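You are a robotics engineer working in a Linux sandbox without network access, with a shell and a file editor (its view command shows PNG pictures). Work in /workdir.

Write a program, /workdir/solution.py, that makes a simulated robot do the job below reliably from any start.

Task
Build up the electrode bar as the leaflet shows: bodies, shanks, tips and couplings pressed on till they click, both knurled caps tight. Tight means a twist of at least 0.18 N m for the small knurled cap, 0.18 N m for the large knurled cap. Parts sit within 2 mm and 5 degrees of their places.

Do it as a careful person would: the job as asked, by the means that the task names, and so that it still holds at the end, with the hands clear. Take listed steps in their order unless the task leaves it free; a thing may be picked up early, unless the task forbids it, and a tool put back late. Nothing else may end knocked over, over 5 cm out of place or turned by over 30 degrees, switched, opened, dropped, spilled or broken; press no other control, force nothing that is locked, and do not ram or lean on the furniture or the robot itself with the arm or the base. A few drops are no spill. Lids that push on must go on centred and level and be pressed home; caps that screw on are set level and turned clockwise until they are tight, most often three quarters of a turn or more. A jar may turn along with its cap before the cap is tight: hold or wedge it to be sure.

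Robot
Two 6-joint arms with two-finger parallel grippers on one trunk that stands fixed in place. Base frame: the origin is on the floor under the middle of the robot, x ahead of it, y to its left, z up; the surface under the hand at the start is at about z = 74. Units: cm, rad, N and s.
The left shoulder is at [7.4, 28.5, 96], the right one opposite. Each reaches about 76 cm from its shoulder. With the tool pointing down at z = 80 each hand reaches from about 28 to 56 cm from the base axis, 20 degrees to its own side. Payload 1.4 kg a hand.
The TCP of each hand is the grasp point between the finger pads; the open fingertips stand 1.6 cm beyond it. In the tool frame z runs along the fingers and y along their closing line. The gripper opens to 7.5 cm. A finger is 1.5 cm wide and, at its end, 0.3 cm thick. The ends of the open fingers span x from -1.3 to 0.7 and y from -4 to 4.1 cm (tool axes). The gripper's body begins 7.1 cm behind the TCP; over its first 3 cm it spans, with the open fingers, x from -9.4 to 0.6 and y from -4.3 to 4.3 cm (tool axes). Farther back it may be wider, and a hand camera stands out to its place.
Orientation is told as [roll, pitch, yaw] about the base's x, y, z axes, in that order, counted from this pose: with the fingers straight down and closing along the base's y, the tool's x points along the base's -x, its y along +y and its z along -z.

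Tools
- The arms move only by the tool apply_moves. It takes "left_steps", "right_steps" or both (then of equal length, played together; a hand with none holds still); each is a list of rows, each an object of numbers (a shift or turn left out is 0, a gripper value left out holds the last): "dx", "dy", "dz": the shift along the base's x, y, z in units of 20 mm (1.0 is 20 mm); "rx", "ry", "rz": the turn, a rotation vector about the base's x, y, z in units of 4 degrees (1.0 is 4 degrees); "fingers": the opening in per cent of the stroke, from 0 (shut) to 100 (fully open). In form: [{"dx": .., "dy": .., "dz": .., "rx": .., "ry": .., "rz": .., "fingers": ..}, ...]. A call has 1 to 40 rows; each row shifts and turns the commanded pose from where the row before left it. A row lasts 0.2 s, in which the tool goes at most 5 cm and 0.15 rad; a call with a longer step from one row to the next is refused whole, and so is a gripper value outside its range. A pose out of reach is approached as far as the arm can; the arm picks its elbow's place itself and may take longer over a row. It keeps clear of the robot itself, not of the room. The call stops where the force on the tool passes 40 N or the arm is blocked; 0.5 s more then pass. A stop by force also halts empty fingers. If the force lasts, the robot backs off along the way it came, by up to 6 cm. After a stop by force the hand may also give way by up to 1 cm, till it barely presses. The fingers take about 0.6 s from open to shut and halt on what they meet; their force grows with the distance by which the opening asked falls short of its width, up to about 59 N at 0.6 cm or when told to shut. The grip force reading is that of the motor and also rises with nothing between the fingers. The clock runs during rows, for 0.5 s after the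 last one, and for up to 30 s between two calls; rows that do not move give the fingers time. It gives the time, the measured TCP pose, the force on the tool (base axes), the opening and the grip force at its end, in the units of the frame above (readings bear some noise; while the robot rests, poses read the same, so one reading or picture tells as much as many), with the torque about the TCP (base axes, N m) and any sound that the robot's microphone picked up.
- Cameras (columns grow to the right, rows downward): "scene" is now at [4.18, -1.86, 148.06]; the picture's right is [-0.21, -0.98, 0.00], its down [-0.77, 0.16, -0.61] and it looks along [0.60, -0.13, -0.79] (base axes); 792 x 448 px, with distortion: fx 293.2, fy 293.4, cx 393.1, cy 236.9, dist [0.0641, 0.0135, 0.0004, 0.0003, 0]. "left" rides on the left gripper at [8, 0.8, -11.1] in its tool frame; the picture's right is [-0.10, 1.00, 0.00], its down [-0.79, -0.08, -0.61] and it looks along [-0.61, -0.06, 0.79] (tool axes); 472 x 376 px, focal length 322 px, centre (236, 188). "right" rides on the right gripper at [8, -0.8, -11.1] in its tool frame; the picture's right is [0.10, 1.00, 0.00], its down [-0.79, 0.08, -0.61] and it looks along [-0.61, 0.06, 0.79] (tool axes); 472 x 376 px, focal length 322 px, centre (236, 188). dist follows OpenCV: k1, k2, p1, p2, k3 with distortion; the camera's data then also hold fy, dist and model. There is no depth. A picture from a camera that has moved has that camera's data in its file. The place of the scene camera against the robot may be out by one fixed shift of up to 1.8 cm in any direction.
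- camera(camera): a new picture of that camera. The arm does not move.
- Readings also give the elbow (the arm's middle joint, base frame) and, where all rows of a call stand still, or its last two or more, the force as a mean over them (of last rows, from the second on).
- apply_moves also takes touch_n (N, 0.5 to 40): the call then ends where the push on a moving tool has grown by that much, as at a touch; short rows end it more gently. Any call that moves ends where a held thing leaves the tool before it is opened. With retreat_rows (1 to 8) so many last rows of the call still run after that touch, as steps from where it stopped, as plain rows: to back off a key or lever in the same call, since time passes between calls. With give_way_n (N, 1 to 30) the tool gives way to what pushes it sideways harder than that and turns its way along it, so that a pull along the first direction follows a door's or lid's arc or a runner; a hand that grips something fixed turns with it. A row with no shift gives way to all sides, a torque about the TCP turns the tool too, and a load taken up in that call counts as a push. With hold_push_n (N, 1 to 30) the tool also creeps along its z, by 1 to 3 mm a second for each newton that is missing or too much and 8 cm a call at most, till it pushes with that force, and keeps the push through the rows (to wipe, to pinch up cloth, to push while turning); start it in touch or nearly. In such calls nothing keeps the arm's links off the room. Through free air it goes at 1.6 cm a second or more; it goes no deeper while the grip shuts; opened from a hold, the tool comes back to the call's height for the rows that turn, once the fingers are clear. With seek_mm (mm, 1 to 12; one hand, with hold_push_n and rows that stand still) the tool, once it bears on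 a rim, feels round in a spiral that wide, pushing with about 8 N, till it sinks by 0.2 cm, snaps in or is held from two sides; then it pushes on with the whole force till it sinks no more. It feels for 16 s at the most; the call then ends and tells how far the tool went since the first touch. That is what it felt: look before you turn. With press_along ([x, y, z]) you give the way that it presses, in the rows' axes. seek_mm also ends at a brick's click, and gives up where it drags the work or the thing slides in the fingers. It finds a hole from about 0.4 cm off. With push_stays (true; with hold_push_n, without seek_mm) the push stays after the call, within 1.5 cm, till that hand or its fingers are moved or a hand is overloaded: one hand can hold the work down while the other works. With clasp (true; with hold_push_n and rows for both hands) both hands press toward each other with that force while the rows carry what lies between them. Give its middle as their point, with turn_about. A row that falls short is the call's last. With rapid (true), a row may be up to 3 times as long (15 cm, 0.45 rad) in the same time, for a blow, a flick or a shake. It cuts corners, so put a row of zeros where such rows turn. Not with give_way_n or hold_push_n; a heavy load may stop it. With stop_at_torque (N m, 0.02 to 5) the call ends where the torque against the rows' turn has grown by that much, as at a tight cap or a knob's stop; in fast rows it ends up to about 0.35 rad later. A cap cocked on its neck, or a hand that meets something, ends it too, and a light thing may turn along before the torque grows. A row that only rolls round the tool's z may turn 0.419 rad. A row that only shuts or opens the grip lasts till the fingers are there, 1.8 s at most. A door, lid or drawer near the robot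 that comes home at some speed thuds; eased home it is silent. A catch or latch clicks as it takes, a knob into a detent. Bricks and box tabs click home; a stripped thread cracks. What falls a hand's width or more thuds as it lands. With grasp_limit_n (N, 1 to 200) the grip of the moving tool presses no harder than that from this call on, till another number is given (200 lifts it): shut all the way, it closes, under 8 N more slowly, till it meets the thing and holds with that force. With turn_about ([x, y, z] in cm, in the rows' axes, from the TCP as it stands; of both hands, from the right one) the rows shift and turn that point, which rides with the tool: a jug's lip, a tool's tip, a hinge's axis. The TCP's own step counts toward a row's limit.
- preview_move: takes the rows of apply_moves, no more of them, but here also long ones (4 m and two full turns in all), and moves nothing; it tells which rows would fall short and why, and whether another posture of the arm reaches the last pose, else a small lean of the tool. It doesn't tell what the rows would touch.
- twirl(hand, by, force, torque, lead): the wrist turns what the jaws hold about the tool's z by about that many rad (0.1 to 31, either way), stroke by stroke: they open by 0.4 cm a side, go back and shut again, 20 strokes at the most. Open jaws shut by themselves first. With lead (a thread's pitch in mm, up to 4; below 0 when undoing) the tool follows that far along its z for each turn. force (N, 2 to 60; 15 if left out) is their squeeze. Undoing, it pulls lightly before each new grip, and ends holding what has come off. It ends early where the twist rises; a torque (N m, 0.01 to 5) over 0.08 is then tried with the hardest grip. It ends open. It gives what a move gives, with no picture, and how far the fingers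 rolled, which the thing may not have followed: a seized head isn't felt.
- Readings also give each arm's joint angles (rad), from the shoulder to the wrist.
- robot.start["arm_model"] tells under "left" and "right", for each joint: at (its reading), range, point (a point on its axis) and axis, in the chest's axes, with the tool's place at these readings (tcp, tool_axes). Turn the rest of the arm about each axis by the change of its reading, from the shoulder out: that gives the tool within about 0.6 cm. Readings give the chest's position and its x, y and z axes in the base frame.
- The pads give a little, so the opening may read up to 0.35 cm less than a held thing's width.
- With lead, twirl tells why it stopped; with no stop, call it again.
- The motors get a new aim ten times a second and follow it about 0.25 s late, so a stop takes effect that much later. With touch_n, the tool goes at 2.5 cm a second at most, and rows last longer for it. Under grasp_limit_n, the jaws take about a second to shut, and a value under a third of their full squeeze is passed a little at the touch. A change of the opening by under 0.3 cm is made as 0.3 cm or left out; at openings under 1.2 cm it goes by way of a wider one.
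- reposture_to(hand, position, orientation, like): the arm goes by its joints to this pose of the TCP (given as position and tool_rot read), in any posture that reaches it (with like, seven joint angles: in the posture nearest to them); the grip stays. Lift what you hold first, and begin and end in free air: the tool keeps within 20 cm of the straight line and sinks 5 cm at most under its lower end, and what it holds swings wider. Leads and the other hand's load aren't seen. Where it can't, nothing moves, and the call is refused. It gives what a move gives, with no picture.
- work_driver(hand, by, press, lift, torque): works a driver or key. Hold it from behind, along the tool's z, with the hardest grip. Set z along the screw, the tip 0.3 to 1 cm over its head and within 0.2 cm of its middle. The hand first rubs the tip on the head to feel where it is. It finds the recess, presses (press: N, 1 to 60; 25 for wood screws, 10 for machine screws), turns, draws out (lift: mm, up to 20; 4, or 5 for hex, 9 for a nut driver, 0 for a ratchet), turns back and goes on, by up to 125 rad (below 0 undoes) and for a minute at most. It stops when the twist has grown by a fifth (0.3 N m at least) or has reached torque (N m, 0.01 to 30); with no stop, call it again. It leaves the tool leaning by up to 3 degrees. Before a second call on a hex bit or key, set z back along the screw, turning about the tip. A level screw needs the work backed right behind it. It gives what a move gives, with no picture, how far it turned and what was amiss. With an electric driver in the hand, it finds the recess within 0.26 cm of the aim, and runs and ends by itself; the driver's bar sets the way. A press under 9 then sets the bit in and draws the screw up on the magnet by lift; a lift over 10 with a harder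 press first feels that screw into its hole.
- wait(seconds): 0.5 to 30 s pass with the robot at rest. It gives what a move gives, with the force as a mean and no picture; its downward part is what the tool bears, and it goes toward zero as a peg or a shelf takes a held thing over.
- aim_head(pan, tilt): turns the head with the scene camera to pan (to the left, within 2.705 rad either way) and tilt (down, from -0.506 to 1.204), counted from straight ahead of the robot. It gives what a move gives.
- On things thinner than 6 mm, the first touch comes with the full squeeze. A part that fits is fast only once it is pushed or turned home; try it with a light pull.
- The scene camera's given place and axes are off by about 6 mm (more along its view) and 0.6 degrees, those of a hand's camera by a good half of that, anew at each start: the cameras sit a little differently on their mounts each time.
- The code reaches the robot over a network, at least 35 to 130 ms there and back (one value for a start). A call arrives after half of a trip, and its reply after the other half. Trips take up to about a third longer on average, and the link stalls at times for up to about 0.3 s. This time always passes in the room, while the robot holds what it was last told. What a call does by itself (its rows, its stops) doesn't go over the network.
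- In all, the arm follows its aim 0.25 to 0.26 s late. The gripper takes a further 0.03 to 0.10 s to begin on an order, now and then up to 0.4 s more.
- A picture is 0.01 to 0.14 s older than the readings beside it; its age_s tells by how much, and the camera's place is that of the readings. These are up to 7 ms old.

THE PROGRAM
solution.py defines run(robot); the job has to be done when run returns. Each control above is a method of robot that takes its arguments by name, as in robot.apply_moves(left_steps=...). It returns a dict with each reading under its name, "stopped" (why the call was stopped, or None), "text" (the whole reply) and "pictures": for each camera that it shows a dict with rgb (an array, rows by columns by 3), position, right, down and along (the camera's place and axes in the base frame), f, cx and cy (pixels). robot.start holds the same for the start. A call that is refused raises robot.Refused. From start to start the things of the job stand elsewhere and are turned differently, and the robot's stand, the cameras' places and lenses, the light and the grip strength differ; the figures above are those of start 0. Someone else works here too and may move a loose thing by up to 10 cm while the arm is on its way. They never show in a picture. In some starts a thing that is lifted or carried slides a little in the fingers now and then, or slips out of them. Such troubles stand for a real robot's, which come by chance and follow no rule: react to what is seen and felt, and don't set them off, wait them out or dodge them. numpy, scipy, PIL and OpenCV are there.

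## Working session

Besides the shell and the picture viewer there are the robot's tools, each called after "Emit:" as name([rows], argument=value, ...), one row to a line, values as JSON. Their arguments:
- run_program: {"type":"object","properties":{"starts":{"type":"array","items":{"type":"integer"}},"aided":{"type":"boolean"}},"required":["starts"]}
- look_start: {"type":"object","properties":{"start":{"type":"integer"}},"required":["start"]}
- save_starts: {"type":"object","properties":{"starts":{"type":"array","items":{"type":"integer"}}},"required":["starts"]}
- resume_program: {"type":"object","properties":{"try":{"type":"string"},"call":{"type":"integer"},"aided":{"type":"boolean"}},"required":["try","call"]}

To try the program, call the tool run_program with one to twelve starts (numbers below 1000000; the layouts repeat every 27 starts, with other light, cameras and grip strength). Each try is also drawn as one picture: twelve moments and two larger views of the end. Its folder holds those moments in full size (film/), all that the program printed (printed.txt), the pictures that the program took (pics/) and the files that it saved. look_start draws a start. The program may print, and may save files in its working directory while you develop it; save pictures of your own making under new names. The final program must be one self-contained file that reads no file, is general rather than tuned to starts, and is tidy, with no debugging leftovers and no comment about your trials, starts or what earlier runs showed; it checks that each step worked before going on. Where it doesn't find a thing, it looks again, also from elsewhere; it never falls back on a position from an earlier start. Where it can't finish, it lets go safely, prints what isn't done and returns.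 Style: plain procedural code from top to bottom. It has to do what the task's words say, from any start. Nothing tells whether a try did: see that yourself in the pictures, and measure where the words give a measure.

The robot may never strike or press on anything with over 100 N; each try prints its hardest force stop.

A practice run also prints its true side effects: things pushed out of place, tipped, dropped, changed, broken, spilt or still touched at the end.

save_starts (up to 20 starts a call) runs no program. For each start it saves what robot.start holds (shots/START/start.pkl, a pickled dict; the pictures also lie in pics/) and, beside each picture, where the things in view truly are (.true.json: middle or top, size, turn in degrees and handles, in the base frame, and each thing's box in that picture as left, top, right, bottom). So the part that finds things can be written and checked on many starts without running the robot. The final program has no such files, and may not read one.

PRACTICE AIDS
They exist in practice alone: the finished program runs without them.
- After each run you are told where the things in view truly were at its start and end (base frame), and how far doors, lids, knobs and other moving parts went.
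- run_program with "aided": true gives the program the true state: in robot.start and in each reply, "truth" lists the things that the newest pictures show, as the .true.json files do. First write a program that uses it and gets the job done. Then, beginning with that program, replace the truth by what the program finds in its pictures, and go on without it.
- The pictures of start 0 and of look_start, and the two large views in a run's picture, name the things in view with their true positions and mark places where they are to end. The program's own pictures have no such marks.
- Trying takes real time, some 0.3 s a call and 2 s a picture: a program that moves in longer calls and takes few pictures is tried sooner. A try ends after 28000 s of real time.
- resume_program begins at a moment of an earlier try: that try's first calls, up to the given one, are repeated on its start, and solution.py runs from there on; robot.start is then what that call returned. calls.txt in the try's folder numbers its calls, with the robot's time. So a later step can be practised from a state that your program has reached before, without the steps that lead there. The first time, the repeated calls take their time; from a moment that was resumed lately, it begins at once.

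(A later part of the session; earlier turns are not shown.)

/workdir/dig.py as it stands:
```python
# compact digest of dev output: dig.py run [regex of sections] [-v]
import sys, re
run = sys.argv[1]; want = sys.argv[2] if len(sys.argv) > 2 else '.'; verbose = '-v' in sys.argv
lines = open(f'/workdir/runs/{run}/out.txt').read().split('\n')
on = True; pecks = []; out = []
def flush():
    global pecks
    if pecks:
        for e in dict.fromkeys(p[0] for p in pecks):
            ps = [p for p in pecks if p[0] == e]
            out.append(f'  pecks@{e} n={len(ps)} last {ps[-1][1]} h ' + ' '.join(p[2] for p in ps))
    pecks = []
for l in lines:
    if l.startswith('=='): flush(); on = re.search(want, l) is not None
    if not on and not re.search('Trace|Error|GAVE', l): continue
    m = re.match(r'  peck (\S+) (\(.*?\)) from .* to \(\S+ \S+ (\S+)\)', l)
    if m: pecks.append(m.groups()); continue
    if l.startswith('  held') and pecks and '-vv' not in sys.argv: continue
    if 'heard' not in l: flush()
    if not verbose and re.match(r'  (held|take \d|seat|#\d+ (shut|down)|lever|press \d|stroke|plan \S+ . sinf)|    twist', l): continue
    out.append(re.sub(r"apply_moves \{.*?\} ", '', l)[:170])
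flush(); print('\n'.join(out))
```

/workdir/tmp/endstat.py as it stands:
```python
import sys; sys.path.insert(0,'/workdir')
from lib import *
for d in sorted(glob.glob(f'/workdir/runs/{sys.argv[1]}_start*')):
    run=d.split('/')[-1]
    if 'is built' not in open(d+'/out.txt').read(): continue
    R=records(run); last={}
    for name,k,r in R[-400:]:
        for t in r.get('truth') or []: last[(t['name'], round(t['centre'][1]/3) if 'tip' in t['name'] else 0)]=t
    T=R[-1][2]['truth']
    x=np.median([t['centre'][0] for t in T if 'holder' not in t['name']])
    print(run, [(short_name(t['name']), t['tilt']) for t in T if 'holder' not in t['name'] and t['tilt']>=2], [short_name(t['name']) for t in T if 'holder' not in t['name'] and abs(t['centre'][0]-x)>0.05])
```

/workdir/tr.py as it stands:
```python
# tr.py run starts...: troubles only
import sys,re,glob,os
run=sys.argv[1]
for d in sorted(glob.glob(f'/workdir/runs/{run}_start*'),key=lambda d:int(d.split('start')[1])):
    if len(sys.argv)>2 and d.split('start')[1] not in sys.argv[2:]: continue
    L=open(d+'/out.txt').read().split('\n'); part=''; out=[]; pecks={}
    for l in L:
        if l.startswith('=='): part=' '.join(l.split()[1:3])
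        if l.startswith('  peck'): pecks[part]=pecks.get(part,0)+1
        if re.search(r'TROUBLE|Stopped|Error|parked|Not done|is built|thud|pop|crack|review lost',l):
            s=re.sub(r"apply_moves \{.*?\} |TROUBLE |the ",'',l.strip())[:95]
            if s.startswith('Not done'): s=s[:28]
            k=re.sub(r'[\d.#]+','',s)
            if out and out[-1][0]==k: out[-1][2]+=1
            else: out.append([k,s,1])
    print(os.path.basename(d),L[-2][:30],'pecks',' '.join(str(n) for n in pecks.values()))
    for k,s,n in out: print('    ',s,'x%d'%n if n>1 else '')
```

Emit:
run_program(starts=[23,24,25,26,50,51,52,53], aided=true)

```text
start 23: the program ran to its end; ended at 673 s after 411 calls; force stops 0; side effects: none; picture: runs/051_start23/film.png
truly, at the start (base frame, cm): long water tube middle [44.2, 37.0, 78.5], turned -89.0 degrees; short water tube middle [50.2, 37.1, 77.5], turned -89.0 degrees; small insulating bush middle [32.4, 30.4, 75.4], turned -87.0 degrees; large insulating bush middle [38.9, -11.6, 75.4], turned -53.0 degrees; large ceramic pin middle [47.8, -9.1, 74.9], turned 1.0 degrees; long copper shank middle [60.6, 19.5, 75.1], turned 63.0 degrees; domed welding tip middle [43.7, 46.7, 75.1], turned 149.0 degrees; domed welding tip middle [37.9, 25.5, 75.1], turned 99.0 degrees; small electrode body middle [35.9, 3.5, 75.3], turned -71.0 degrees; small knurled cap middle [33.5, -12.6, 75.4], turned -168.0 degrees; large electrode body middle [54.0, -6.1, 75.9], turned -69.0 degrees; large knurled cap middle [43.2, -17.8, 75.4], turned 93.0 degrees; blue water coupling middle [46.2, 26.9, 75.0], turned -24.0 degrees; red water coupling middle [55.6, 17.2, 75.0], turned 149.0 degrees; black shank holder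 middle [50.2, 34.3, 75.4], turned -89.0 degrees; white stem holder middle [53.4, -16.2, 75.3], turned -83.0 degrees
truly, at the end (base frame, cm): long water tube middle [44.2, 37.0, 78.5], turned -89.0 degrees; short water tube middle [50.2, 37.1, 77.5], turned -89.0 degrees; small ceramic pin middle [48.0, 12.2, 82.5], turned -96.0 degrees; large insulating bush middle [48.0, 5.8, 80.6], turned -85.0 degrees; large ceramic pin middle [47.8, -9.1, 74.9], turned 1.0 degrees; long copper shank middle [60.6, 19.5, 75.1], turned 63.0 degrees; domed welding tip middle [43.7, 46.7, 75.1], turned 149.0 degrees; short copper shank middle [63.4, 44.8, 75.1], turned -72.0 degrees; domed welding tip middle [37.9, 25.5, 75.1], turned 99.0 degrees; small electrode body middle [48.0, 12.2, 78.8], turned 89.0 degrees; small knurled cap middle [33.5, -12.6, 75.4], turned -168.0 degrees; large electrode body middle [48.0, 5.8, 78.8], turned -169.0 degrees; large knurled cap middle [43.2, -17.8, 75.4], turned 93.0 degrees; blue water coupling middle [46.2, 26.9, 75.0], turned -24.0 degrees; red water coupling middle [55.6, 17.2, 75.0], turned 149.0 degrees; black shank holder middle [50.2, 34.3, 75.4], turned -89.0 degrees

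start 24: the program ran to its end; ended at 1876 s after 1208 calls; force stops 0; side effects: none; picture: runs/051_start24/film.png
truly, at the start (base frame, cm): small insulating bush middle [61.3, 0.2, 75.4], turned -35.0 degrees; small ceramic pin middle [63.2, -9.2, 76.1], turned -144.0 degrees; large insulating bush middle [60.3, -5.2, 75.4], turned 141.0 degrees; large ceramic pin middle [38.5, -26.9, 76.1], turned -17.0 degrees; long copper shank middle [49.8, 40.1, 75.1], turned 154.0 degrees; domed welding tip middle [48.5, -21.4, 75.1], turned -3.0 degrees; short copper shank middle [45.5, 27.9, 75.1], turned -98.0 degrees; domed welding tip middle [67.9, -3.0, 75.1], turned 137.0 degrees; small electrode body middle [41.7, -19.5, 75.3], turned -136.0 degrees; small knurled cap middle [63.8, 5.1, 75.4], turned -151.0 degrees; large electrode body middle [46.4, -14.3, 75.7], turned -156.0 degrees; large knurled cap middle [47.2, -32.9, 75.4], turned -160.0 degrees; red water coupling middle [35.3, 26.8, 75.0], turned 146.0 degrees; white stem holder middle [59.0, -24.0, 75.3], turned -90.0 degrees; black shank holder middle [59.0, 29.0, 75.4], turned -91.0 degrees
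truly, at the end (base frame, cm): large ceramic pin middle [53.0, 0.8, 82.5], turned -98.0 degrees; long copper shank middle [53.0, 13.2, 80.4], turned 87.0 degrees; domed welding tip middle [53.0, -5.2, 82.3], turned 99.0 degrees; short copper shank middle [53.0, -5.2, 79.4], turned -180.0 degrees; domed welding tip middle [53.0, 13.2, 84.4], turned 113.0 degrees; small electrode body middle [53.0, 7.2, 78.8], turned 110.0 degrees; small knurled cap middle [53.0, 7.2, 81.7], turned 137.0 degrees; large electrode body middle [53.0, 0.8, 78.8], turned -128.0 degrees; large knurled cap middle [53.0, 0.8, 81.7], turned -116.0 degrees; blue water coupling middle [53.0, 17.8, 79.2], turned 78.0 degrees; red water coupling middle [53.0, -9.8, 79.2], turned -148.0 degrees

start 25: the program ran to its end; ended at 1503 s after 953 calls; force stops 0; side effects: none; picture: runs/051_start25/film.png
truly, at the start (base frame, cm): long water tube middle [45.0, 29.8, 78.5], turned -90.0 degrees; short water tube middle [51.0, 29.8, 77.5], turned -90.0 degrees; small insulating bush middle [37.5, 0.6, 75.4], turned -143.0 degrees; small ceramic pin middle [51.0, -42.4, 76.1], turned 162.0 degrees; large insulating bush middle [38.7, 9.0, 75.4], turned 1.0 degrees; large ceramic pin middle [72.1, -35.1, 76.1], turned -108.0 degrees; long copper shank middle [58.8, 11.0, 75.1], turned -29.0 degrees; domed welding tip middle [35.2, -6.8, 75.1], turned 48.0 degrees; short copper shank middle [55.6, 33.8, 75.1], turned -177.0 degrees; domed welding tip middle [60.1, -6.8, 75.1], turned 15.0 degrees; small electrode body middle [59.4, -17.7, 75.3], turned -33.0 degrees; small knurled cap middle [61.4, -12.3, 75.4], turned 78.0 degrees; large electrode body middle [41.9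, -20.2, 75.7], turned -83.0 degrees; large knurled cap middle [42.4, -29.9, 75.4], turned -177.0 degrees; blue water coupling middle [63.7, 37.0, 75.0], turned -19.0 degrees; red water coupling middle [57.7, 16.3, 75.0], turned -62.0 degrees
truly, at the end (base frame, cm): long water tube middle [48.0, 8.2, 79.2], turned -51.0 degrees; short water tube middle [48.0, -10.2, 78.2], turned -150.0 degrees; large ceramic pin middle [48.0, -4.2, 82.5], turned -100.0 degrees; long copper shank middle [59.8, 5.3, 75.1], turned -149.0 degrees; domed welding tip middle [35.2, -6.8, 75.1], turned 48.0 degrees; short copper shank middle [55.6, 33.8, 75.1], turned -177.0 degrees; domed welding tip middle [60.1, -6.8, 75.1], turned 15.0 degrees; small electrode body middle [48.0, 2.2, 78.8], turned 173.0 degrees; small knurled cap middle [48.0, 2.2, 81.7], turned 55.0 degrees; large electrode body middle [48.0, -4.2, 78.8], turned -140.0 degrees; large knurled cap middle [48.0, -4.2, 81.7], turned -14.0 degrees; blue water coupling middle [63.7, 37.0, 75.0], turned -19.0 degrees; red water coupling middle [57.7, 16.3, 75.0], turned -62.0 degrees; black shank holder middle [51.0, 27.0, 75.4], turned -90.0 degrees

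start 26: the program ran to its end; ended at 1948 s after 1206 calls; force stops 2, the hardest at 40 N; side effects: none; picture: runs/051_start26/film.png
truly, at the start (base frame, cm): long water tube middle [53.5, 19.8, 78.5], turned -94.0 degrees; short water tube middle [59.5, 19.4, 77.5], turned -94.0 degrees; small insulating bush middle [44.5, 0.3, 75.4], turned -27.0 degrees; small ceramic pin middle [41.8, -18.8, 76.1], turned -84.0 degrees; large insulating bush middle [44.0, -41.7, 75.4], turned 53.0 degrees; large ceramic pin middle [47.6, -30.4, 76.1], turned 77.0 degrees; long copper shank middle [44.7, 14.3, 75.1], turned 42.0 degrees; domed welding tip middle [43.5, -7.2, 75.1], turned 93.0 degrees; short copper shank middle [60.0, 27.4, 75.1], turned 122.0 degrees; domed welding tip middle [46.1, 20.2, 75.1], turned 108.0 degrees; small electrode body middle [64.0, -5.8, 75.3], turned -101.0 degrees; small knurled cap middle [49.7, -37.7, 75.4], turned -2.0 degrees; large electrode body middle [36.0, -32.5, 75.7], turned 84.0 degrees; large knurled cap middle [57.9, -51.7, 75.4], turned -78.0 degrees; blue water coupling middle [64.3, 6.6, 75.0], turned 98.0 degrees; red water coupling middle [72.2, 17.0, 75.0], turned -28.0 degrees
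truly, at the end (base frame, cm): long copper shank middle [53.0, -1.8, 80.4], turned 178.0 degrees; domed welding tip middle [53.0, -1.8, 84.3], turned -18.0 degrees; short copper shank middle [53.0, -20.2, 79.4], turned -84.0 degrees; domed welding tip middle [53.0, -20.2, 82.3], turned 57.0 degrees; small electrode body middle [53.0, -7.8, 78.8], turned 141.0 degrees; small knurled cap middle [53.0, -7.8, 81.7], turned 30.0 degrees; large electrode body middle [53.0, -14.2, 78.8], turned 180.0 degrees; large knurled cap middle [53.0, -14.2, 81.7], turned -79.0 degrees; blue water coupling middle [53.0, 2.8, 79.2], turned 140.0 degrees; red water coupling middle [53.0, -24.8, 79.2], turned -97.0 degrees

start 50: the program ran to its end; ended at 1042 s after 600 calls; force stops 0; side effects: none; picture: runs/051_start50/film.png
truly, at the start (base frame, cm): long water tube middle [44.2, 37.0, 78.5], turned -89.0 degrees; short water tube middle [50.2, 37.1, 77.5], turned -89.0 degrees; small insulating bush middle [32.4, 30.4, 75.4], turned -87.0 degrees; large insulating bush middle [38.9, -11.6, 75.4], turned -53.0 degrees; large ceramic pin middle [47.8, -9.1, 74.9], turned 1.0 degrees; long copper shank middle [60.6, 19.5, 75.1], turned 63.0 degrees; domed welding tip middle [43.7, 46.7, 75.1], turned 149.0 degrees; short copper shank middle [63.4, 44.8, 75.1], turned -72.0 degrees; domed welding tip middle [37.9, 25.4, 75.1], turned 99.0 degrees; small electrode body middle [35.9, 3.5, 75.3], turned -71.0 degrees; small knurled cap middle [33.5, -12.6, 75.4], turned -168.0 degrees; large electrode body middle [54.0, -6.2, 75.9], turned -69.0 degrees; large knurled cap middle [43.2, -17.9, 75.4], turned 92.0 degrees; blue water coupling middle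 [46.2, 26.9, 75.0], turned -25.0 degrees; red water coupling middle [55.6, 17.2, 75.0], turned 149.0 degrees; black shank holder middle [50.2, 34.3, 75.4], turned -89.0 degrees
truly, at the end (base frame, cm): long water tube middle [44.2, 37.0, 78.5], turned -89.0 degrees; short water tube middle [50.2, 37.1, 77.5], turned -89.0 degrees; small insulating bush middle [48.0, 12.2, 80.6], turned -77.0 degrees; small ceramic pin middle [48.0, 12.2, 82.5], turned -86.0 degrees; large insulating bush middle [48.0, 5.8, 80.6], turned 67.0 degrees; large ceramic pin middle [47.5, -8.4, 75.0], turned 2.0 degrees; long copper shank middle [60.6, 19.5, 75.1], turned 63.0 degrees; domed welding tip middle [43.7, 46.7, 75.1], turned 149.0 degrees; short copper shank middle [63.4, 44.8, 75.1], turned -72.0 degrees; domed welding tip middle [37.9, 25.4, 75.1], turned 99.0 degrees; small electrode body middle [48.0, 12.2, 78.8], turned 66.0 degrees; small knurled cap middle [33.5, -12.6, 75.4], turned -168.0 degrees; large electrode body middle [48.0, 5.8, 78.8], turned -136.0 degrees; large knurled cap middle [43.2, -17.9, 75.4], turned 92.0 degrees; blue water coupling middle [46.2, 26.9, 75.0], turned -25.0 degrees; red water coupling middle [55.6, 17.2, 75.0], turned 149.0 degrees

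start 51: the program ran to its end; ended at 1788 s after 1147 calls; force stops 0; side effects: none; picture: runs/051_start51/film.png
truly, at the start (base frame, cm): long water tube middle [53.1, 31.8, 78.5], turned -90.0 degrees; short water tube middle [59.1, 31.8, 77.5], turned -90.0 degrees; small insulating bush middle [61.3, 0.3, 75.4], turned -35.0 degrees; small ceramic pin middle [63.3, -9.2, 76.1], turned -144.0 degrees; large insulating bush middle [60.3, -5.1, 75.4], turned 141.0 degrees; large ceramic pin middle [38.5, -26.9, 76.1], turned -17.0 degrees; long copper shank middle [49.8, 40.1, 75.1], turned 154.0 degrees; domed welding tip middle [48.5, -21.4, 75.1], turned -3.0 degrees; short copper shank middle [45.5, 27.9, 75.1], turned -98.0 degrees; domed welding tip middle [67.9, -3.0, 75.1], turned 137.0 degrees; small electrode body middle [41.7, -19.5, 75.3], turned -136.0 degrees; small knurled cap middle [63.8, 5.1, 75.4], turned -151.0 degrees; large electrode body middle [46.4, -14.3, 75.7], turned -156.0 degrees; large knurled cap middle [47.2, -32.8, 75.4], turned -160.0 degrees; red water coupling middle [35.3, 26.8, 75.0], turned 146.0 degrees; black shank holder middle [59.0, 29.0, 75.4], turned -90.0 degrees
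truly, at the end (base frame, cm): large ceramic pin middle [53.0, 0.8, 82.5], turned -58.0 degrees; long copper shank middle [53.0, 13.2, 80.4], turned 89.0 degrees; domed welding tip middle [53.0, -5.2, 82.4], turned -4.0 degrees; short copper shank middle [53.0, -5.2, 79.4], turned 180.0 degrees; domed welding tip middle [53.0, 13.2, 84.4], turned 103.0 degrees; small electrode body middle [53.0, 7.2, 78.8], turned 110.0 degrees; small knurled cap middle [53.0, 7.2, 81.7], turned -152.0 degrees; large electrode body middle [53.0, 0.8, 78.8], turned -127.0 degrees; large knurled cap middle [53.0, 0.8, 81.7], turned 174.0 degrees; blue water coupling middle [53.0, 17.8, 79.2], turned 56.0 degrees; red water coupling middle [53.0, -9.8, 79.3], turned -146.0 degrees

start 52: the program ran to its end; ended at 1245 s after 762 calls; force stops 0; side effects: none; picture: runs/051_start52/film.png
truly, at the start (base frame, cm): long water tube middle [45.0, 29.8, 78.5], turned -90.0 degrees; short water tube middle [51.0, 29.8, 77.5], turned -90.0 degrees; small insulating bush middle [37.5, 0.6, 75.4], turned -143.0 degrees; small ceramic pin middle [51.0, -42.4, 76.1], turned 162.0 degrees; large insulating bush middle [38.7, 9.0, 75.4], turned 1.0 degrees; long copper shank middle [58.8, 11.0, 75.1], turned -29.0 degrees; domed welding tip middle [35.2, -6.8, 75.1], turned 48.0 degrees; short copper shank middle [55.6, 33.8, 75.1], turned -177.0 degrees; domed welding tip middle [60.1, -6.8, 75.1], turned 15.0 degrees; small electrode body middle [59.4, -17.7, 75.3], turned -33.0 degrees; small knurled cap middle [61.4, -12.3, 75.4], turned 78.0 degrees; large electrode body middle [41.9, -20.2, 75.7], turned -83.0 degrees; large knurled cap middle [42.4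, -29.9, 75.4], turned -177.0 degrees; blue water coupling middle [63.7, 37.0, 75.0], turned -19.0 degrees; red water coupling middle [57.7, 16.3, 75.0], turned -62.0 degrees; white stem holder middle [54.0, -29.0, 75.3], turned -90.0 degrees
truly, at the end (base frame, cm): long water tube middle [48.0, 8.2, 79.2], turned -110.0 degrees; short water tube middle [48.0, -10.2, 78.2], turned 170.0 degrees; large ceramic pin middle [48.0, -4.2, 82.5], turned -101.0 degrees; long copper shank middle [60.2, 5.6, 75.1], turned 30.0 degrees; domed welding tip middle [35.2, -6.8, 75.1], turned 48.0 degrees; short copper shank middle [55.6, 33.8, 75.1], turned -177.0 degrees; domed welding tip middle [60.1, -6.8, 75.1], turned 15.0 degrees; small electrode body middle [48.0, 2.2, 78.8], turned 150.0 degrees; small knurled cap middle [48.0, 2.2, 81.7], turned 75.0 degrees; large electrode body middle [48.0, -4.2, 78.8], turned -139.0 degrees; large knurled cap middle [48.0, -4.2, 81.7], turned 47.0 degrees; blue water coupling middle [63.7, 37.0, 75.0], turned -19.0 degrees; red water coupling middle [57.7, 16.3, 75.0], turned -62.0 degrees; black shank holder middle [51.0, 27.0, 75.4], turned -90.0 degrees

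start 53: the program ran to its end; ended at 1915 s after 1087 calls; force stops 1, the hardest at 40 N; side effects: none; picture: runs/051_start53/film.png
truly, at the start (base frame, cm): long water tube middle [53.5, 19.8, 78.5], turned -94.0 degrees; short water tube middle [59.5, 19.4, 77.5], turned -94.0 degrees; small insulating bush middle [44.5, 0.3, 75.4], turned -27.0 degrees; small ceramic pin middle [41.8, -18.8, 76.1], turned -84.0 degrees; large insulating bush middle [44.0, -41.7, 75.4], turned 53.0 degrees; large ceramic pin middle [47.6, -30.4, 76.1], turned 77.0 degrees; long copper shank middle [44.7, 14.3, 75.1], turned 42.0 degrees; domed welding tip middle [43.5, -7.2, 75.1], turned 93.0 degrees; short copper shank middle [60.0, 27.4, 75.1], turned 122.0 degrees; domed welding tip middle [46.1, 20.2, 75.1], turned 108.0 degrees; small electrode body middle [64.0, -5.8, 75.3], turned -101.0 degrees; small knurled cap middle [49.7, -37.7, 75.4], turned -2.0 degrees; large electrode body middle [36.0, -32.5, 75.7], turned 84.0 degrees; large knurled cap middle [57.9, -51.7, 75.4], turned -78.0 degrees; blue water coupling middle [64.3, 6.6, 75.0], turned 98.0 degrees; red water coupling middle [72.2, 17.0, 75.0], turned -28.0 degrees
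truly, at the end (base frame, cm): large ceramic pin middle [53.0, -14.2, 82.5], turned -166.0 degrees; long copper shank middle [53.0, -1.8, 80.4], turned 122.0 degrees; domed welding tip middle [53.0, -1.9, 84.4], turned -172.0 degrees; short copper shank middle [53.0, -20.2, 79.4], turned -96.0 degrees; domed welding tip middle [53.0, -20.2, 82.3], turned 56.0 degrees; small electrode body middle [53.0, -7.8, 78.8], turned -168.0 degrees; small knurled cap middle [53.0, -7.8, 81.7], turned -160.0 degrees; large electrode body middle [53.0, -14.2, 78.8], turned -180.0 degrees; large knurled cap middle [53.0, -14.2, 81.7], turned -76.0 degrees; blue water coupling middle [53.0, 2.8, 79.3], turned 102.0 degrees; red water coupling middle [53.0, -24.8, 79.2], turned -98.0 degrees
```

```bash
cd /workdir && python3 tr.py 051 | cut -c1-220; python3 tmp/endstat.py 051
```

```text
051_start23 real 564 cpu 96 pecks 6 3 1 7 1
     review lost large pin T[6.02 4.56 1.19 t0/79] #253 
     review lost large bush T[3.48 -3.86 0.00 t0/0] #277 
     review lost large pin T[12.31 30.63 -0.13 t101/79] #403 
     there is no way to bring large pin to its place 409 x9
     Stopped: there is no way to bring large pin to its place 
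     Not done: large pin, small c 
051_start24 real 1636 cpu 73 pecks 2 2 2 1 4 1 2 2 4 3 5 2 2 2 2 5
     small cap isn't between fingers 383 
     !! #963 t=1484.9 ['heard: pop'] 
     The electrode bar is built. 
051_start25 real 1281 cpu 64 pecks 1 1 33 1 2 1 2 2 2 2
     small bush doesn't go in 475 
     there is no way to bring long shank to its place 926 x9
     Stopped: there is no way to bring long shank to its place 
     Not done: long shank, short  
051_start26 real 1588 cpu 79 pecks 7 2 3 1 1 2 2 2 6 2 3 3 2 2 2 2
     review lost small body T[-0.76 -4.83 -0.03 t90/90] #137 
     review lost small bush T[0.20 5.19 0.00 t0/0] #333 
     fingers didn't close on short tube 772 
     The electrode bar is built. 
051_start50 real 828 cpu 121 pecks 6 1 5 2 1
     review lost large pin T[6.10 4.71 1.19 t0/79] #270 
     large bush isn't between fingers 302 
     review lost large pin T[5.60 34.69 1.18 t0/79] #375 
     large pin isn't between fingers 400 x6
     review lost large pin T[7.39 25.50 -0.12 t101/79] #462 
     fingers didn't close on large pin 498 
     review lost large pin T[10.84 24.42 -0.23 t101/75] #521 
     there is no way to bring large pin to its place 598 x2
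     Stopped: there is no way to bring large pin to its place 
     Not done: large pin, small c 
051_start51 real 1475 cpu 67 pecks 6 2 5 3 1 1 2 2 2 7 4 2 2 2 2 4
     review lost small cap T[2.26 9.33 0.02 t0/0] #392 
     The electrode bar is built. 
051_start52 real 1036 cpu 58 pecks 1 5 2 1 5 1 2 2 2 2
     there is no way to bring long shank to its place 734 x9
     Stopped: there is no way to bring long shank to its place 
     Not done: long shank, short  
051_start53 real 1621 cpu 74 pecks 1 1 5 5 1 2 2 2 2 3 4 3 2 2 3 2
     second tip didn't click 906 
     !! #1005 t=1766.4 ['heard: pop'] 
     The electrode bar is built. 
051_start24 [] []
051_start26 [('red coupling', 2)] []
051_start51 [('tip', 2)] []
051_start53 [('tip', 3)] []
```

```bash
cd /workdir && python3 dig.py 051_start25 'long shank' -v | cut -c1-220 | head -50; cat tmp/ph.py | head -50
```

```text
left 4 (-0.33 0.81 -0.28 -3.68 -0.13 0.32) (0.08 -0.60) (8.26 0.89 -10.8)
right 4 (-0.54 0.70 -0.07 0.50 -0.43 -1.33) (0.02 -0.52) (7.78 -0.75 -11.0)
bar (48.2 -0.95 74.0) (0.00 0.00 -0.14) lost []
== long shank t 1444.6
  examine (59.1 11.2 75.1) fit 1.00 seen 1.00 lead 0.23 T[0.28 0.22 -0.04 t90/90] #915
  bred rate_grips left cost 0.0 reach 1.91 room 0.62 depth 0.63 width 2.2 (-28.7 37.1 0.59) (4.10 -0.25 0.63)
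  bred rate_grips right cost 5.5 reach 0.49 room 0.40 depth 0.29 width 2.1 (-28.0 6.05 42.7) (3.39 -0.06 0.29)
  plan 0.0 l snan l4.1 c0.0 yaw-29 -> l s138 l5.1 c1.4 yaw-60 (42.0 -24.0 75.1)
  take 1.00 0.90 (-0.32 0.12 0.25) T[-0.03 0.34 0.21 t90/90] #919
  #922 over err (0.06 -0.07 0.37) 0.1deg gap 2.99
  #923 down err (-0.22 0.04 -0.21) 0.8deg gap 2.99
  #924 shut 2.15 err (-0.26 -0.03 -0.21) 0.6deg gap 2.11
  held 0.97 (0.10 0.02 -0.01) 0.1deg T[0.02 0.30 0.21 t90/90] #926 
  plan inf l s0 l6.3 cinf yaw61 -> l s0 l6.3 c5.1 yaw90 
  TROUBLE there is no way to bring the long shank to its place 926
  held 0.98 (-0.00 -0.00 -0.00) -0.0deg T[-0.00 0.33 0.24 t90/90] #928 
  plan inf l s0 l6.3 cinf yaw61 -> l s0 l6.3 c5.1 yaw90 
  TROUBLE there is no way to bring the long shank to its place 928
  held 0.93 (0.01 -0.00 -0.02) -0.0deg T[-0.03 0.35 0.28 t90/90] #930 
  plan inf l s0 l6.3 cinf yaw61 -> l s0 l6.3 c5.1 yaw90 
  TROUBLE there is no way to bring the long shank to its place 930
  held 0.88 (-0.00 0.00 0.01) 0.1deg T[-0.02 0.31 0.26 t91/90] #932 
  plan inf l s0 l6.3 cinf yaw61 -> l s0 l6.3 c5.1 yaw90 
  TROUBLE there is no way to bring the long shank to its place 932
  held 0.94 (-0.00 0.00 0.01) 0.0deg T[-0.07 0.24 0.32 t90/90] #934 
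  plan inf l s0 l6.3 cinf yaw61 -> l s0 l6.3 c5.1 yaw90 
  TROUBLE there is no way to bring the long shank to its place 934
  held 0.95 (-0.02 -0.00 0.02) -0.0deg T[-0.02 0.28 0.30 t90/90] #936 
  plan inf l s0 l6.3 cinf yaw61 -> l s0 l6.3 c5.1 yaw90 
  TROUBLE there is no way to bring the long shank to its place 936
  held 0.94 (0.02 0.00 -0.03) 0.1deg T[-0.00 0.27 0.36 t91/90] #938 
  plan inf l s0 l6.3 cinf yaw61 -> l s0 l6.3 c5.1 yaw90 
  TROUBLE there is no way to bring the long shank to its place 938
  held 0.86 (0.01 -0.00 -0.00) -0.0deg T[-0.06 0.24 0.30 t91/90] #940 
  plan inf l s0 l6.3 cinf yaw61 -> l s0 l6.3 c5.1 yaw90 
  TROUBLE there is no way to bring the long shank to its place 940
  held 0.90 (-0.03 0.00 0.02) -0.1deg T[-0.02 0.21 0.28 t91/90] #942 
  plan inf l s0 l6.3 cinf yaw61 -> l s0 l6.3 c5.1 yaw90 
  TROUBLE there is no way to bring the long shank to its place 942
Stopped: there is no way to bring the long shank to its place
  held 0.94 (0.01 0.00 -0.00) -0.0deg T[0.11 0.42 0.29 t90/90] #945 
  #948 down err (0.29 -0.09 0.27) 0.8deg gap 2.11
Not done: long shank, short shank, first tip, second tip, blue coupling, red coupling
import sys; sys.path.insert(0,'/workdir')
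from lib import *
for d in sorted(sum([glob.glob(f'/workdir/runs/{r}_start*') for r in sys.argv[1:]],[])):
    run=os.path.basename(d)
    if not os.path.isdir(d): continue
    line=[]
    for name,st in STEPS.items():
        f=f"{d}/state_{name.replace(' ','_')}.pkl"
        if not st[3] or not os.path.exists(f): continue
        n,w,a,t=pickle.load(open(f,'rb')); WORLD.update(w,failed=[]); ARM.update(a); THINGS.update(t)
        th=THINGS[name]
        h=pressing_hold(th) if st[3]=='press' else turning_hold(th)[0]
        b=readings_for(h['hand'],*h['tool'])[2]-.24; bb=readings_for(h['hand'],*backed(*h['tool'],3.5))[2]-.24
        line.append('%s%.1f/%d/%.2f/L%.0f'%(h['hand'][0],h['cost'],np.degrees(h['grasp']['slant']),bb,lever(*h['tool'])))
    print(run[4:],fmt(WORLD['bar'][0][:2]),' '.join(line))
```

```bash
cd /workdir && cat tmp/replay.py; cat ed.py; cat lib.py; cat dev_x1.py | head -80
```

```text
# replays a dev run's replies through the present dev build; tells the first call that differs
import sys, pickle, os, io, contextlib, tempfile, time
sys.path.insert(0,'/workdir')
import numpy as np, glob
run=sys.argv[1]
R=[]
with open(f'/workdir/runs/{run}/log.pkl','rb') as f:
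    while True:
        try: R.append(pickle.load(f))
        except EOFError: break
src=''.join(open(f).read() for f in sorted(glob.glob('/workdir/src/p*.py')))+open('/workdir/dev_x1.py').read()
G={}; exec(compile(src,'dev','exec'),G); G['snap']=lambda *a,**k:''; G['save']=lambda *a:None
class Differs(BaseException): pass
def flat(k):
    out=[]
    for a in sorted(k):
        v=k[a]
        if isinstance(v,list): out+=[x for row in v for x in row.values()]
        elif not isinstance(v,str): out.append(v)
    return np.array(out,float)
class Robot:
    class Refused(Exception): pass
    start=R[0][2]; n=0; truth=start.get('truth'); t=0
    def __getattr__(s,name):
        def g(**k):
            s.n+=1
            if s.n>=len(R): raise Differs('log ended')
            nm,kk,r=R[s.n]; a,b=flat(k),flat(kk)
            if nm!=name or a.shape!=b.shape or (len(a) and np.abs(a-b).max()>1e-3): raise Differs(f'call {s.n} {name}/{nm} {a.shape} {b.shape} {np.abs(a-b).max() if a.shape==b.shape and len(a) else ""}')
            if r.get('truth'): s.truth=r['truth']
            s.t=r.get('time',s.t); return r
        return g
buf=io.StringIO(); r=Robot()
try:
    with contextlib.redirect_stdout(buf): G['run'](r)
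    print(run,'same to the end',r.n)
except Differs as e:
    print(run,e,'of',len(R)); print('\n'.join(buf.getvalue().split('\n')[-4:]))
import glob, re
def _f(f):
    return glob.glob('/workdir/src/' + f + '*')[0] if f.startswith('p') else f
def sub(f, a, b):
    f = _f(f); s = open(f).read(); assert s.count(a) == 1, (f, a[:60], s.count(a)); open(f, 'w').write(s.replace(a, b))
def func(f, name, text):
    """replace a top-level function"""
    f = _f(f); s = open(f).read()
    m = re.search(r'^def ' + name + r'\(.*?\n(?=\n\n|\Z)', s, re.S | re.M); assert m, name
    open(f, 'w').write(s[:m.start()] + text.strip('\n') + '\n' + s[m.end():])
# offline helpers: load the sources and replay logs
import glob, pickle, json, os, sys
import numpy as np, cv2
np.set_printoptions(precision=2, suppress=True, linewidth=200)
for _f in sorted(glob.glob('/workdir/src/p*.py')):
    exec(compile(open(_f).read(), _f, 'exec'))
def records(run):
    out = []
    with open(f'/workdir/runs/{run}/log.pkl', 'rb') as f:
        while True:
            try: out.append(pickle.load(f))
            except EOFError: return out
def reset(start):
    ARM.clear(); WORLD.clear(); WORLD['clicks'] = 0; WORLD['popped'] = False
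    for hand in SIDE:
        ARM[hand] = dict(offset=np.zeros(6), base=(np.zeros(3), np.eye(3)), slack=np.zeros(6), mount=nominal_mount(hand), sightings=[], calibrated=False, held=None)
    note(start)
    for hand in SIDE: ARM[hand]['command'] = forward(hand, ARM[hand]['q'])
def layout(n):
    things = {}
    for f in glob.glob(f'/workdir/shots/{n}/pics/*.true.json'):
        for t in json.load(open(f))['things']: things[(t['name'], tuple(t['centre']))] = t
    return list(things.values())
def montage(tiles, cols, path):
    H = max(t.shape[0] for t in tiles); W = max(t.shape[1] for t in tiles)
    tiles = [np.pad(np.clip(t, 0, 255).astype(np.uint8), ((0, H - t.shape[0]), (0, W - t.shape[1]), (0, 0))) for t in tiles]
    while len(tiles) % cols: tiles.append(tiles[0] * 0)
    cv2.imwrite(path, np.vstack([np.hstack(tiles[i:i + cols]) for i in range(0, len(tiles), cols)])[..., ::-1])
def replay_survey(run, hands=('right', 'left')):
    R = records(run); reset(R[0][2]); views = []
    for hand in SIDE: fit_mount(hand, [make_view(hand, R[0][2]['pictures'][hand])])
    for i, (name, k, r) in enumerate(R[1:], 1):
        note(r)
        if name != 'camera': continue
        v = make_view(k['camera'], r['pictures'][k['camera']]); v['n'] = i; v['raw'] = r['pictures'][k['camera']]['rgb']; views.append(v)
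        if v['name'] == 'scene': find_bar(v); continue
        if v['name'] not in hands: continue
        own = [u for u in views if u['name'] == v['name']]
        if len(own) <= 4:
            sight_bar(v, arm_mask(v, 6)); calibrate()
            if len(own) == 4: fit_mount(v['name'], own); ARM[v['name']]['calibrated'] = True; calibrate()
    for v in views: place_view(v)
    return views
def part_axis(t):
    a, b = np.radians(t['yaw']), np.radians(t['tilt'])
    return np.array([-np.cos(a) * np.sin(b), -np.sin(a) * np.sin(b), np.cos(b)])
def fresh_things():
    THINGS.clear()
    for name, shape in SHAPES.items(): THINGS[name] = dict(shape, name=name, state='lost', pos=np.zeros(3), rot=np.eye(3), sunk=0.0)
def short_name(n):
    w = n.split()
    return 'tip' if w[-1] == 'tip' else w[0] + ' ' + w[-1]
def drawn(view, things=None, k=1):
    im = cv2.resize(np.clip(view.get('raw', view['image']), 0, 255).astype(np.uint8), None, fx=k, fy=k, interpolation=cv2.INTER_CUBIC)
    for t in things if things is not None else THINGS.values():
        if t['state'] == 'lost' or not in_picture(view, middle_of(t), 5): continue
        px = (outline(view, t)[1] + .5) * k - .5
        for p in px: cv2.circle(im, (int(round(p[0])), int(round(p[1]))), 0, (255, 0, 255), 1)
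    return im if view['name'] == 'scene' else np.ascontiguousarray(im[::-1, ::-1])
def compare(truth):
    for t in THINGS.values():
        c = [u for u in truth if short_name(u['name']) == short_name(t['name'])]
        if t['state'] == 'lost': print(f"{t['name']:14s} LOST", [u['centre'] for u in c]); continue
        m = middle_of(t); u = min(c, key=lambda u: np.linalg.norm(u['centre'] - m)) if c else None
        print(f"{t['name']:14s} {m} fit {t['fit']:.2f} seen {t['seen']:.2f} axis {t['rot'][:,2]}", '' if u is None else f"err {m - u['centre']} dir {t['rot'][:,2] @ part_axis(u):.2f}")
def replay006(n, skip=1):
    L = pickle.load(open(f'/workdir/runs/006_start{n}/log.pkl', 'rb')); S = pickle.load(open(f'/workdir/shots/{n}/start.pkl', 'rb'))
    reset(S); views = []
    WORLD['bar'] = (np.array([46.8, -12, 74.]), about(2, -0.03))
    for d in L:
        note(d['r'])
        v = make_view(d['cam'], d['pic']); v['raw'] = d['pic']['rgb']; views.append(v)
    views = [v for v in views if v['name'] != 'scene']
    for h in SIDE: fit_mount(h, [v for v in views if v['name'] == h][::3])
    for v in views[::skip]:
        place_view(v); c = sight_bar(v, arm_mask(v, 6)); v['cam'] = c; calibrate()
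        if len(ARM[v['name']]['sightings']) >= 4: ARM[v['name']]['calibrated'] = True
    for v in views: place_view(v)
    return views
def true_thing(t):
    name = short_name(t['name']); name = 'first tip' if name == 'tip' else name
    if 'holder' in name: return None
    ax = part_axis(t) * (-1 if name == 'long shank' else 1)
    return placed(dict(SHAPES[name], name=name, state='loose'), np.array(t['centre']), axis_frame(ax), 2.2 if 'tube' in name else 0.0)
def closeup(view, thing, half=4.0, size=200, ev=False):
    m = middle_of(thing); c = project(view, m); r = half * view['f'] / np.linalg.norm(m - view['pos']); k = size / (2 * r)
    M = np.array([[-k, 0, size / 2 + k * c[0]], [0, -k, size / 2 + k * c[1]]])
    src = np.clip(view.get('raw', view['image']), 0, 255).astype(np.uint8) if not ev else np.dstack([(127 + 127 * weighed(view, thing)).astype(np.uint8)] * 3)
    im = cv2.warpAffine(src, M, (size, size), flags=cv2.INTER_CUBIC)
    for p in outline(view, thing)[1]: cv2.circle(im, tuple(int(round(x)) for x in M @ np.r_[p, 1]), 0, (255, 0, 255), 1)
    cv2.putText(im, '%s %.2f' % (thing['name'], thing.get('fit', 0)), (2, 10), 0, .4, (255, 255, 0), 1)
    return im
exec(open('/workdir/dev_x1.py').read())
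class _R: truth = None; n = 0; t = 0
def load_snap(run, n):
    view, w, a, t, thing, truth = pickle.load(open(f'/workdir/runs/{run}/snap/{n:04d}.pkl', 'rb'))
    WORLD.clear(); ARM.clear(); THINGS.clear(); WORLD.update(w, robot=_R); ARM.update(upgraded(a)); THINGS.update(t); _R.truth = truth; _R.n = n
    for name, x in THINGS.items(): x.update(SHAPES[name]); x.setdefault('misses', []); x.setdefault('presses', 0); x.setdefault('misfits', 0); x.setdefault('turned', 0.0); x.setdefault('examined', False)
    thing.update(SHAPES[thing['name']])
    R = _cache.setdefault(run, None) or records(run); _cache[run] = R
    base = int(open(f'/workdir/runs/{run}/base.txt').read()) if os.path.exists(f'/workdir/runs/{run}/base.txt') else 0
    i = n - base
    while R[i][0] != 'camera': i -= 1
    view['raw'] = R[i][2]['pictures'][view['name']]['rgb']; view['image'] = cv2.GaussianBlur(view['raw'].astype(np.float32), (0, 0), 0.6)
    return view, thing
_cache = {}
def with_bar(view, camera, k=2, things=()):
    im = cv2.resize(view['raw'], None, fx=k, fy=k, interpolation=cv2.INTER_CUBIC)
    for p in (project(camera, BAR_EDGES[0]) + .5) * k - .5: cv2.circle(im, (int(round(p[0])), int(round(p[1]))), 1, (0, 255, 255), -1)
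    for t in things:
        for p in (outline(view, t)[1] + .5) * k - .5: cv2.circle(im, (int(round(p[0])), int(round(p[1]))), 0, (255, 0, 255), 1)
    return np.ascontiguousarray(im[::-1, ::-1])
def survey_views(run):
    R = records(run)
    n, w, a, t = pickle.load(open(f'/workdir/runs/{run}/state_survey.pkl', 'rb'))
    reset(R[0][2]); WORLD.update(w, robot=_R); THINGS.clear(); THINGS.update(t); WORLD['clicks'] = 0
    upgraded(a)
    for h in a: ARM[h].update({k: a[h][k] for k in ('offset', 'base', 'mount')})
    for name, x in THINGS.items(): x.update(SHAPES[name]); x.setdefault('misses', []); x.setdefault('presses', 0); x.setdefault('misfits', 0); x.setdefault('turned', 0.0); x.setdefault('examined', False); x.setdefault('upset', False)
    views = []
    for i, (name, k, r) in enumerate(R[1:n + 1], 1):
        note(r)
        if name != 'camera' or k['camera'] == 'scene': continue
        v = make_view(k['camera'], r['pictures'][k['camera']]); v['raw'] = r['pictures'][k['camera']]['rgb']; v['n'] = i; views.append(v)
    truth = {}
    for name, k, r in R[:n + 1]:
        for t in r.get('truth') or []: truth[(t['name'], tuple(np.round(np.array(t['centre']) / 2)))] = t
    return views, list(truth.values())
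class Replay:
    """feeds recorded replies back"""
    def __init__(s, run): s.R = records(run); s.start = s.R[0][2]; s.n = 0; s.truth = None; s.t = 0
    def __getattr__(s, name):
        def g(**k):
            s.n += 1; assert s.R[s.n][0] == name, (s.n, name, s.R[s.n][0]); return s.R[s.n][2]
        return g
def all_truth(run, upto=None):
    truth = {}
    for name, k, r in records(run)[:upto]:
        for t in r.get('truth') or []: truth.setdefault((t['name'], tuple(np.round(np.array(t['centre']) / 3)) if 'tip' in t['name'] else 0), t)
    return list(truth.values())
def load_state(run, tag):
    n, w, a, t = pickle.load(open(f'/workdir/runs/{run}/state_{tag.replace(" ", "_")}.pkl', 'rb'))
    WORLD.clear(); ARM.clear(); THINGS.clear(); WORLD.update(w, robot=_R); ARM.update(upgraded(a)); THINGS.update(t)
    for name, x in THINGS.items(): x.update(SHAPES[name]); x.setdefault('misses', []); x.setdefault('presses', 0); x.setdefault('misfits', 0); x.setdefault('turned', 0.0); x.setdefault('examined', False)
    map_bench(); return n
def plan_view(thing, half=12, k=2, size=300):
    H = WORLD['heights'][..., 0]; m = middle_of(thing); i, j = heights_at(m)
    im = cv2.applyColorMap((np.clip((H - TABLE) / 8, 0, 1) * 255 * (H > 0)).astype(np.uint8), cv2.COLORMAP_VIRIDIS)[..., ::-1].copy()
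    for piece in pieces_of(thing): cv2.polylines(im, [cv2.convexHull(np.stack(heights_at(piece)[::-1], -1).astype(np.int32))], True, (255, 0, 0))
    r = int(half / MAP_CELL); im = np.pad(im, ((r, r), (r, r), (0, 0)))[i:i + 2 * r, j:j + 2 * r][::-1, ::-1]
    return cv2.resize(np.ascontiguousarray(im), (size, size), interpolation=cv2.INTER_NEAREST)


def save(tag):
    import pickle
    pickle.dump((WORLD['robot'].n, {k: v for k, v in WORLD.items() if k not in ('robot', 'heights')}, ARM, THINGS), open(f"state_{tag.replace(' ', '_')}.pkl", 'wb')); open('saved.txt', 'a').write(f"{tag} {WORLD['robot'].n}\n")
def load(robot, path):
    import pickle
    n, w, a, t = pickle.load(open(path, 'rb')); WORLD.update(w, robot=robot); ARM.update(upgraded(a)); THINGS.update(t); robot.n = n; open('base.txt', 'w').write(str(n))
    for name, thing in THINGS.items(): thing.update(SHAPES[name]); thing.setdefault('misses', []); thing.setdefault('presses', 0); thing.setdefault('misfits', 0); thing.setdefault('turned', 0.0); thing.setdefault('examined', False); thing.setdefault('closing', np.zeros(3))
    for name in STEPS:
        if THINGS[name]['state'] in ('mounted', 'set'): THINGS[name].update(seat_of(name))
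    WORLD.setdefault('clicks', 0); WORLD.setdefault('popped', False); WORLD.setdefault('failed', []); WORLD.setdefault('sweeps', 0); note(robot.start); map_bench()
def fmt(v): return '(' + ' '.join(('%.2f' % x if abs(x) < 9.9 else '%.1f' % x) for x in np.ravel(v)) + ')'
def show(hand, tag, target=None):
    p, r = pose(hand); a = ARM[hand]
    print(f"  #{WORLD['robot'].n}", tag, fmt(p) if target is None else 'err ' + fmt(p - target[0]) + ' %.1fdeg' % np.degrees(np.linalg.norm(turn_vector(r @ target[1].T))), 'gap', a['gap'])
def true_of(name):
    w = name.split()
    return [t for t in WORLD['robot'].truth or [] if t['name'].split()[-1] == w[-1] and (w[-1] == 'tip' or t['name'].split()[0] == w[0])]
def off_truth(thing):
    c = true_of(thing['name']); m = middle_of(thing)
    if not c: return ''
    u = min(c, key=lambda u: np.linalg.norm(u['centre'] - m))
    return 'T[%s t%.0f/%d]' % (' '.join('%.2f' % x for x in m - u['centre']), np.degrees(angle_between(thing['rot'][:, 2], UP)), u['tilt'])
def snap(view, thing, half=4.0, size=240):
    import os
    os.makedirs('snap', exist_ok=True)
    m = middle_of(thing); c = project(view, m); r = max(half, .7 * thing['extent']) * view['f'] / np.linalg.norm(m - view['pos']); k = size / (2 * r)
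    M = np.array([[-k, 0, size / 2 + k * c[0]], [0, -k, size / 2 + k * c[1]]])
    im = cv2.warpAffine(np.clip(view['image'], 0, 255).astype(np.uint8), M, (size, size), flags=cv2.INTER_CUBIC)
    for p in outline(view, thing)[1]: cv2.circle(im, tuple(int(round(x)) for x in M @ np.r_[p, 1]), 0, (255, 0, 255), 1)
    cv2.imwrite('snap/%04d.png' % WORLD['robot'].n, im[..., ::-1])
    import pickle
    pickle.dump(({k: v for k, v in view.items() if k not in ('image', 'colours')}, {k: v for k, v in WORLD.items() if k not in ('robot', 'heights')}, ARM, THINGS, thing, WORLD['robot'].truth), open('snap/%04d.pkl' % WORLD['robot'].n, 'wb'))
    return '#%d' % WORLD['robot'].n
def described(leg):
    def d(h): return '%s s%.0f l%.1f c%.1f yaw%.0f' % (h['hand'][0], np.degrees(h['grasp']['slant']), h['grasp']['level'], h['cost'], np.degrees(np.arctan2(-h['tool'][1][1, 0], -h['tool'][1][0, 0])))
    return '%.1f %s -> %s %s' % (leg['cost'], d(leg['pick']), d(leg['drop']), '' if leg['place'] is None else fmt(middle_of(leg['place'])))
def report():
    for h, a in ARM.items(): print(h, len(a['sightings']), fmt(np.degrees(a['offset'])), fmt(np.degrees(turn_vector(a['base'][1])[:2])), fmt(a['mount'][0]))
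    print('bar', fmt(WORLD['bar'][0]), fmt(np.degrees(turn_vector(WORLD['bar'][1]))), 'lost', lost_things())
def x_do(names):
    for name in names:
        print('==', name, 't', WORLD['robot'].t)
        mount(THINGS[name])
        save(name)
def force_command(hand, q, F, point, M=np.zeros(3)):
    pos, rot, points, axes = true_chain(hand, q)
    tau = np.cross(axes, point - points) @ np.asarray(F, float) / 100 + axes @ M
    return forward(hand, q + tau / JOINT_STIFFNESS)
def load_at(robot, run, n):
    import pickle
    view, w, a, t, thing, truth = pickle.load(open(f'/workdir/runs/{run}/snap/{n:04d}.pkl', 'rb'))
    WORLD.update(w, robot=robot); ARM.update(upgraded(a)); THINGS.update(t); robot.n = n; open('base.txt', 'w').write(str(n))
    for name, x in THINGS.items(): x.update(SHAPES[name]); x.setdefault('misses', []); x.setdefault('presses', 0); x.setdefault('misfits', 0); x.setdefault('turned', 0.0); x.setdefault('examined', False); x.setdefault('closing', np.zeros(3))
    WORLD.setdefault('failed', []); WORLD.setdefault('sweeps', 0)
    note(robot.start); map_bench()
def final():
    if 'bar' not in WORLD: return
    view = photograph('scene'); save('end')
    print('== end t', WORLD['robot'].t, 'clicks', WORLD['clicks'])
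    for name in STEPS: print('  end', name, off_truth(seat_of(name)))
def upgraded(a):
    for arm in a.values():
        arm.setdefault('arrivals', 0)
    return a
class Enough(Exception): pass
def limit(robot, calls):
    last, old = robot.n + calls, note
    def counted(reply):
        if WORLD['robot'].n > last: raise Enough()
        return old(reply)
    globals()['note'] = counted
def resume_job(robot, jobs):
    """jobs: (run, state tag or snap number, parts, call limit); the one whose time fits is run"""
    def when(run, tag):
        n = tag if isinstance(tag, int) else int([l for l in open(f'/workdir/runs/{run}/saved.txt') if l.rsplit(' ', 1)[0] == tag][-1].split()[-1])
        return float([l for l in open(f'/workdir/runs/{run}/calls.txt') if l.split()[0] == str(n)][0].split()[1])
    run, tag, names, calls = min(jobs, key=lambda j: abs(when(*j[:2]) - robot.start['time']))
    print('resuming', run, tag)
```

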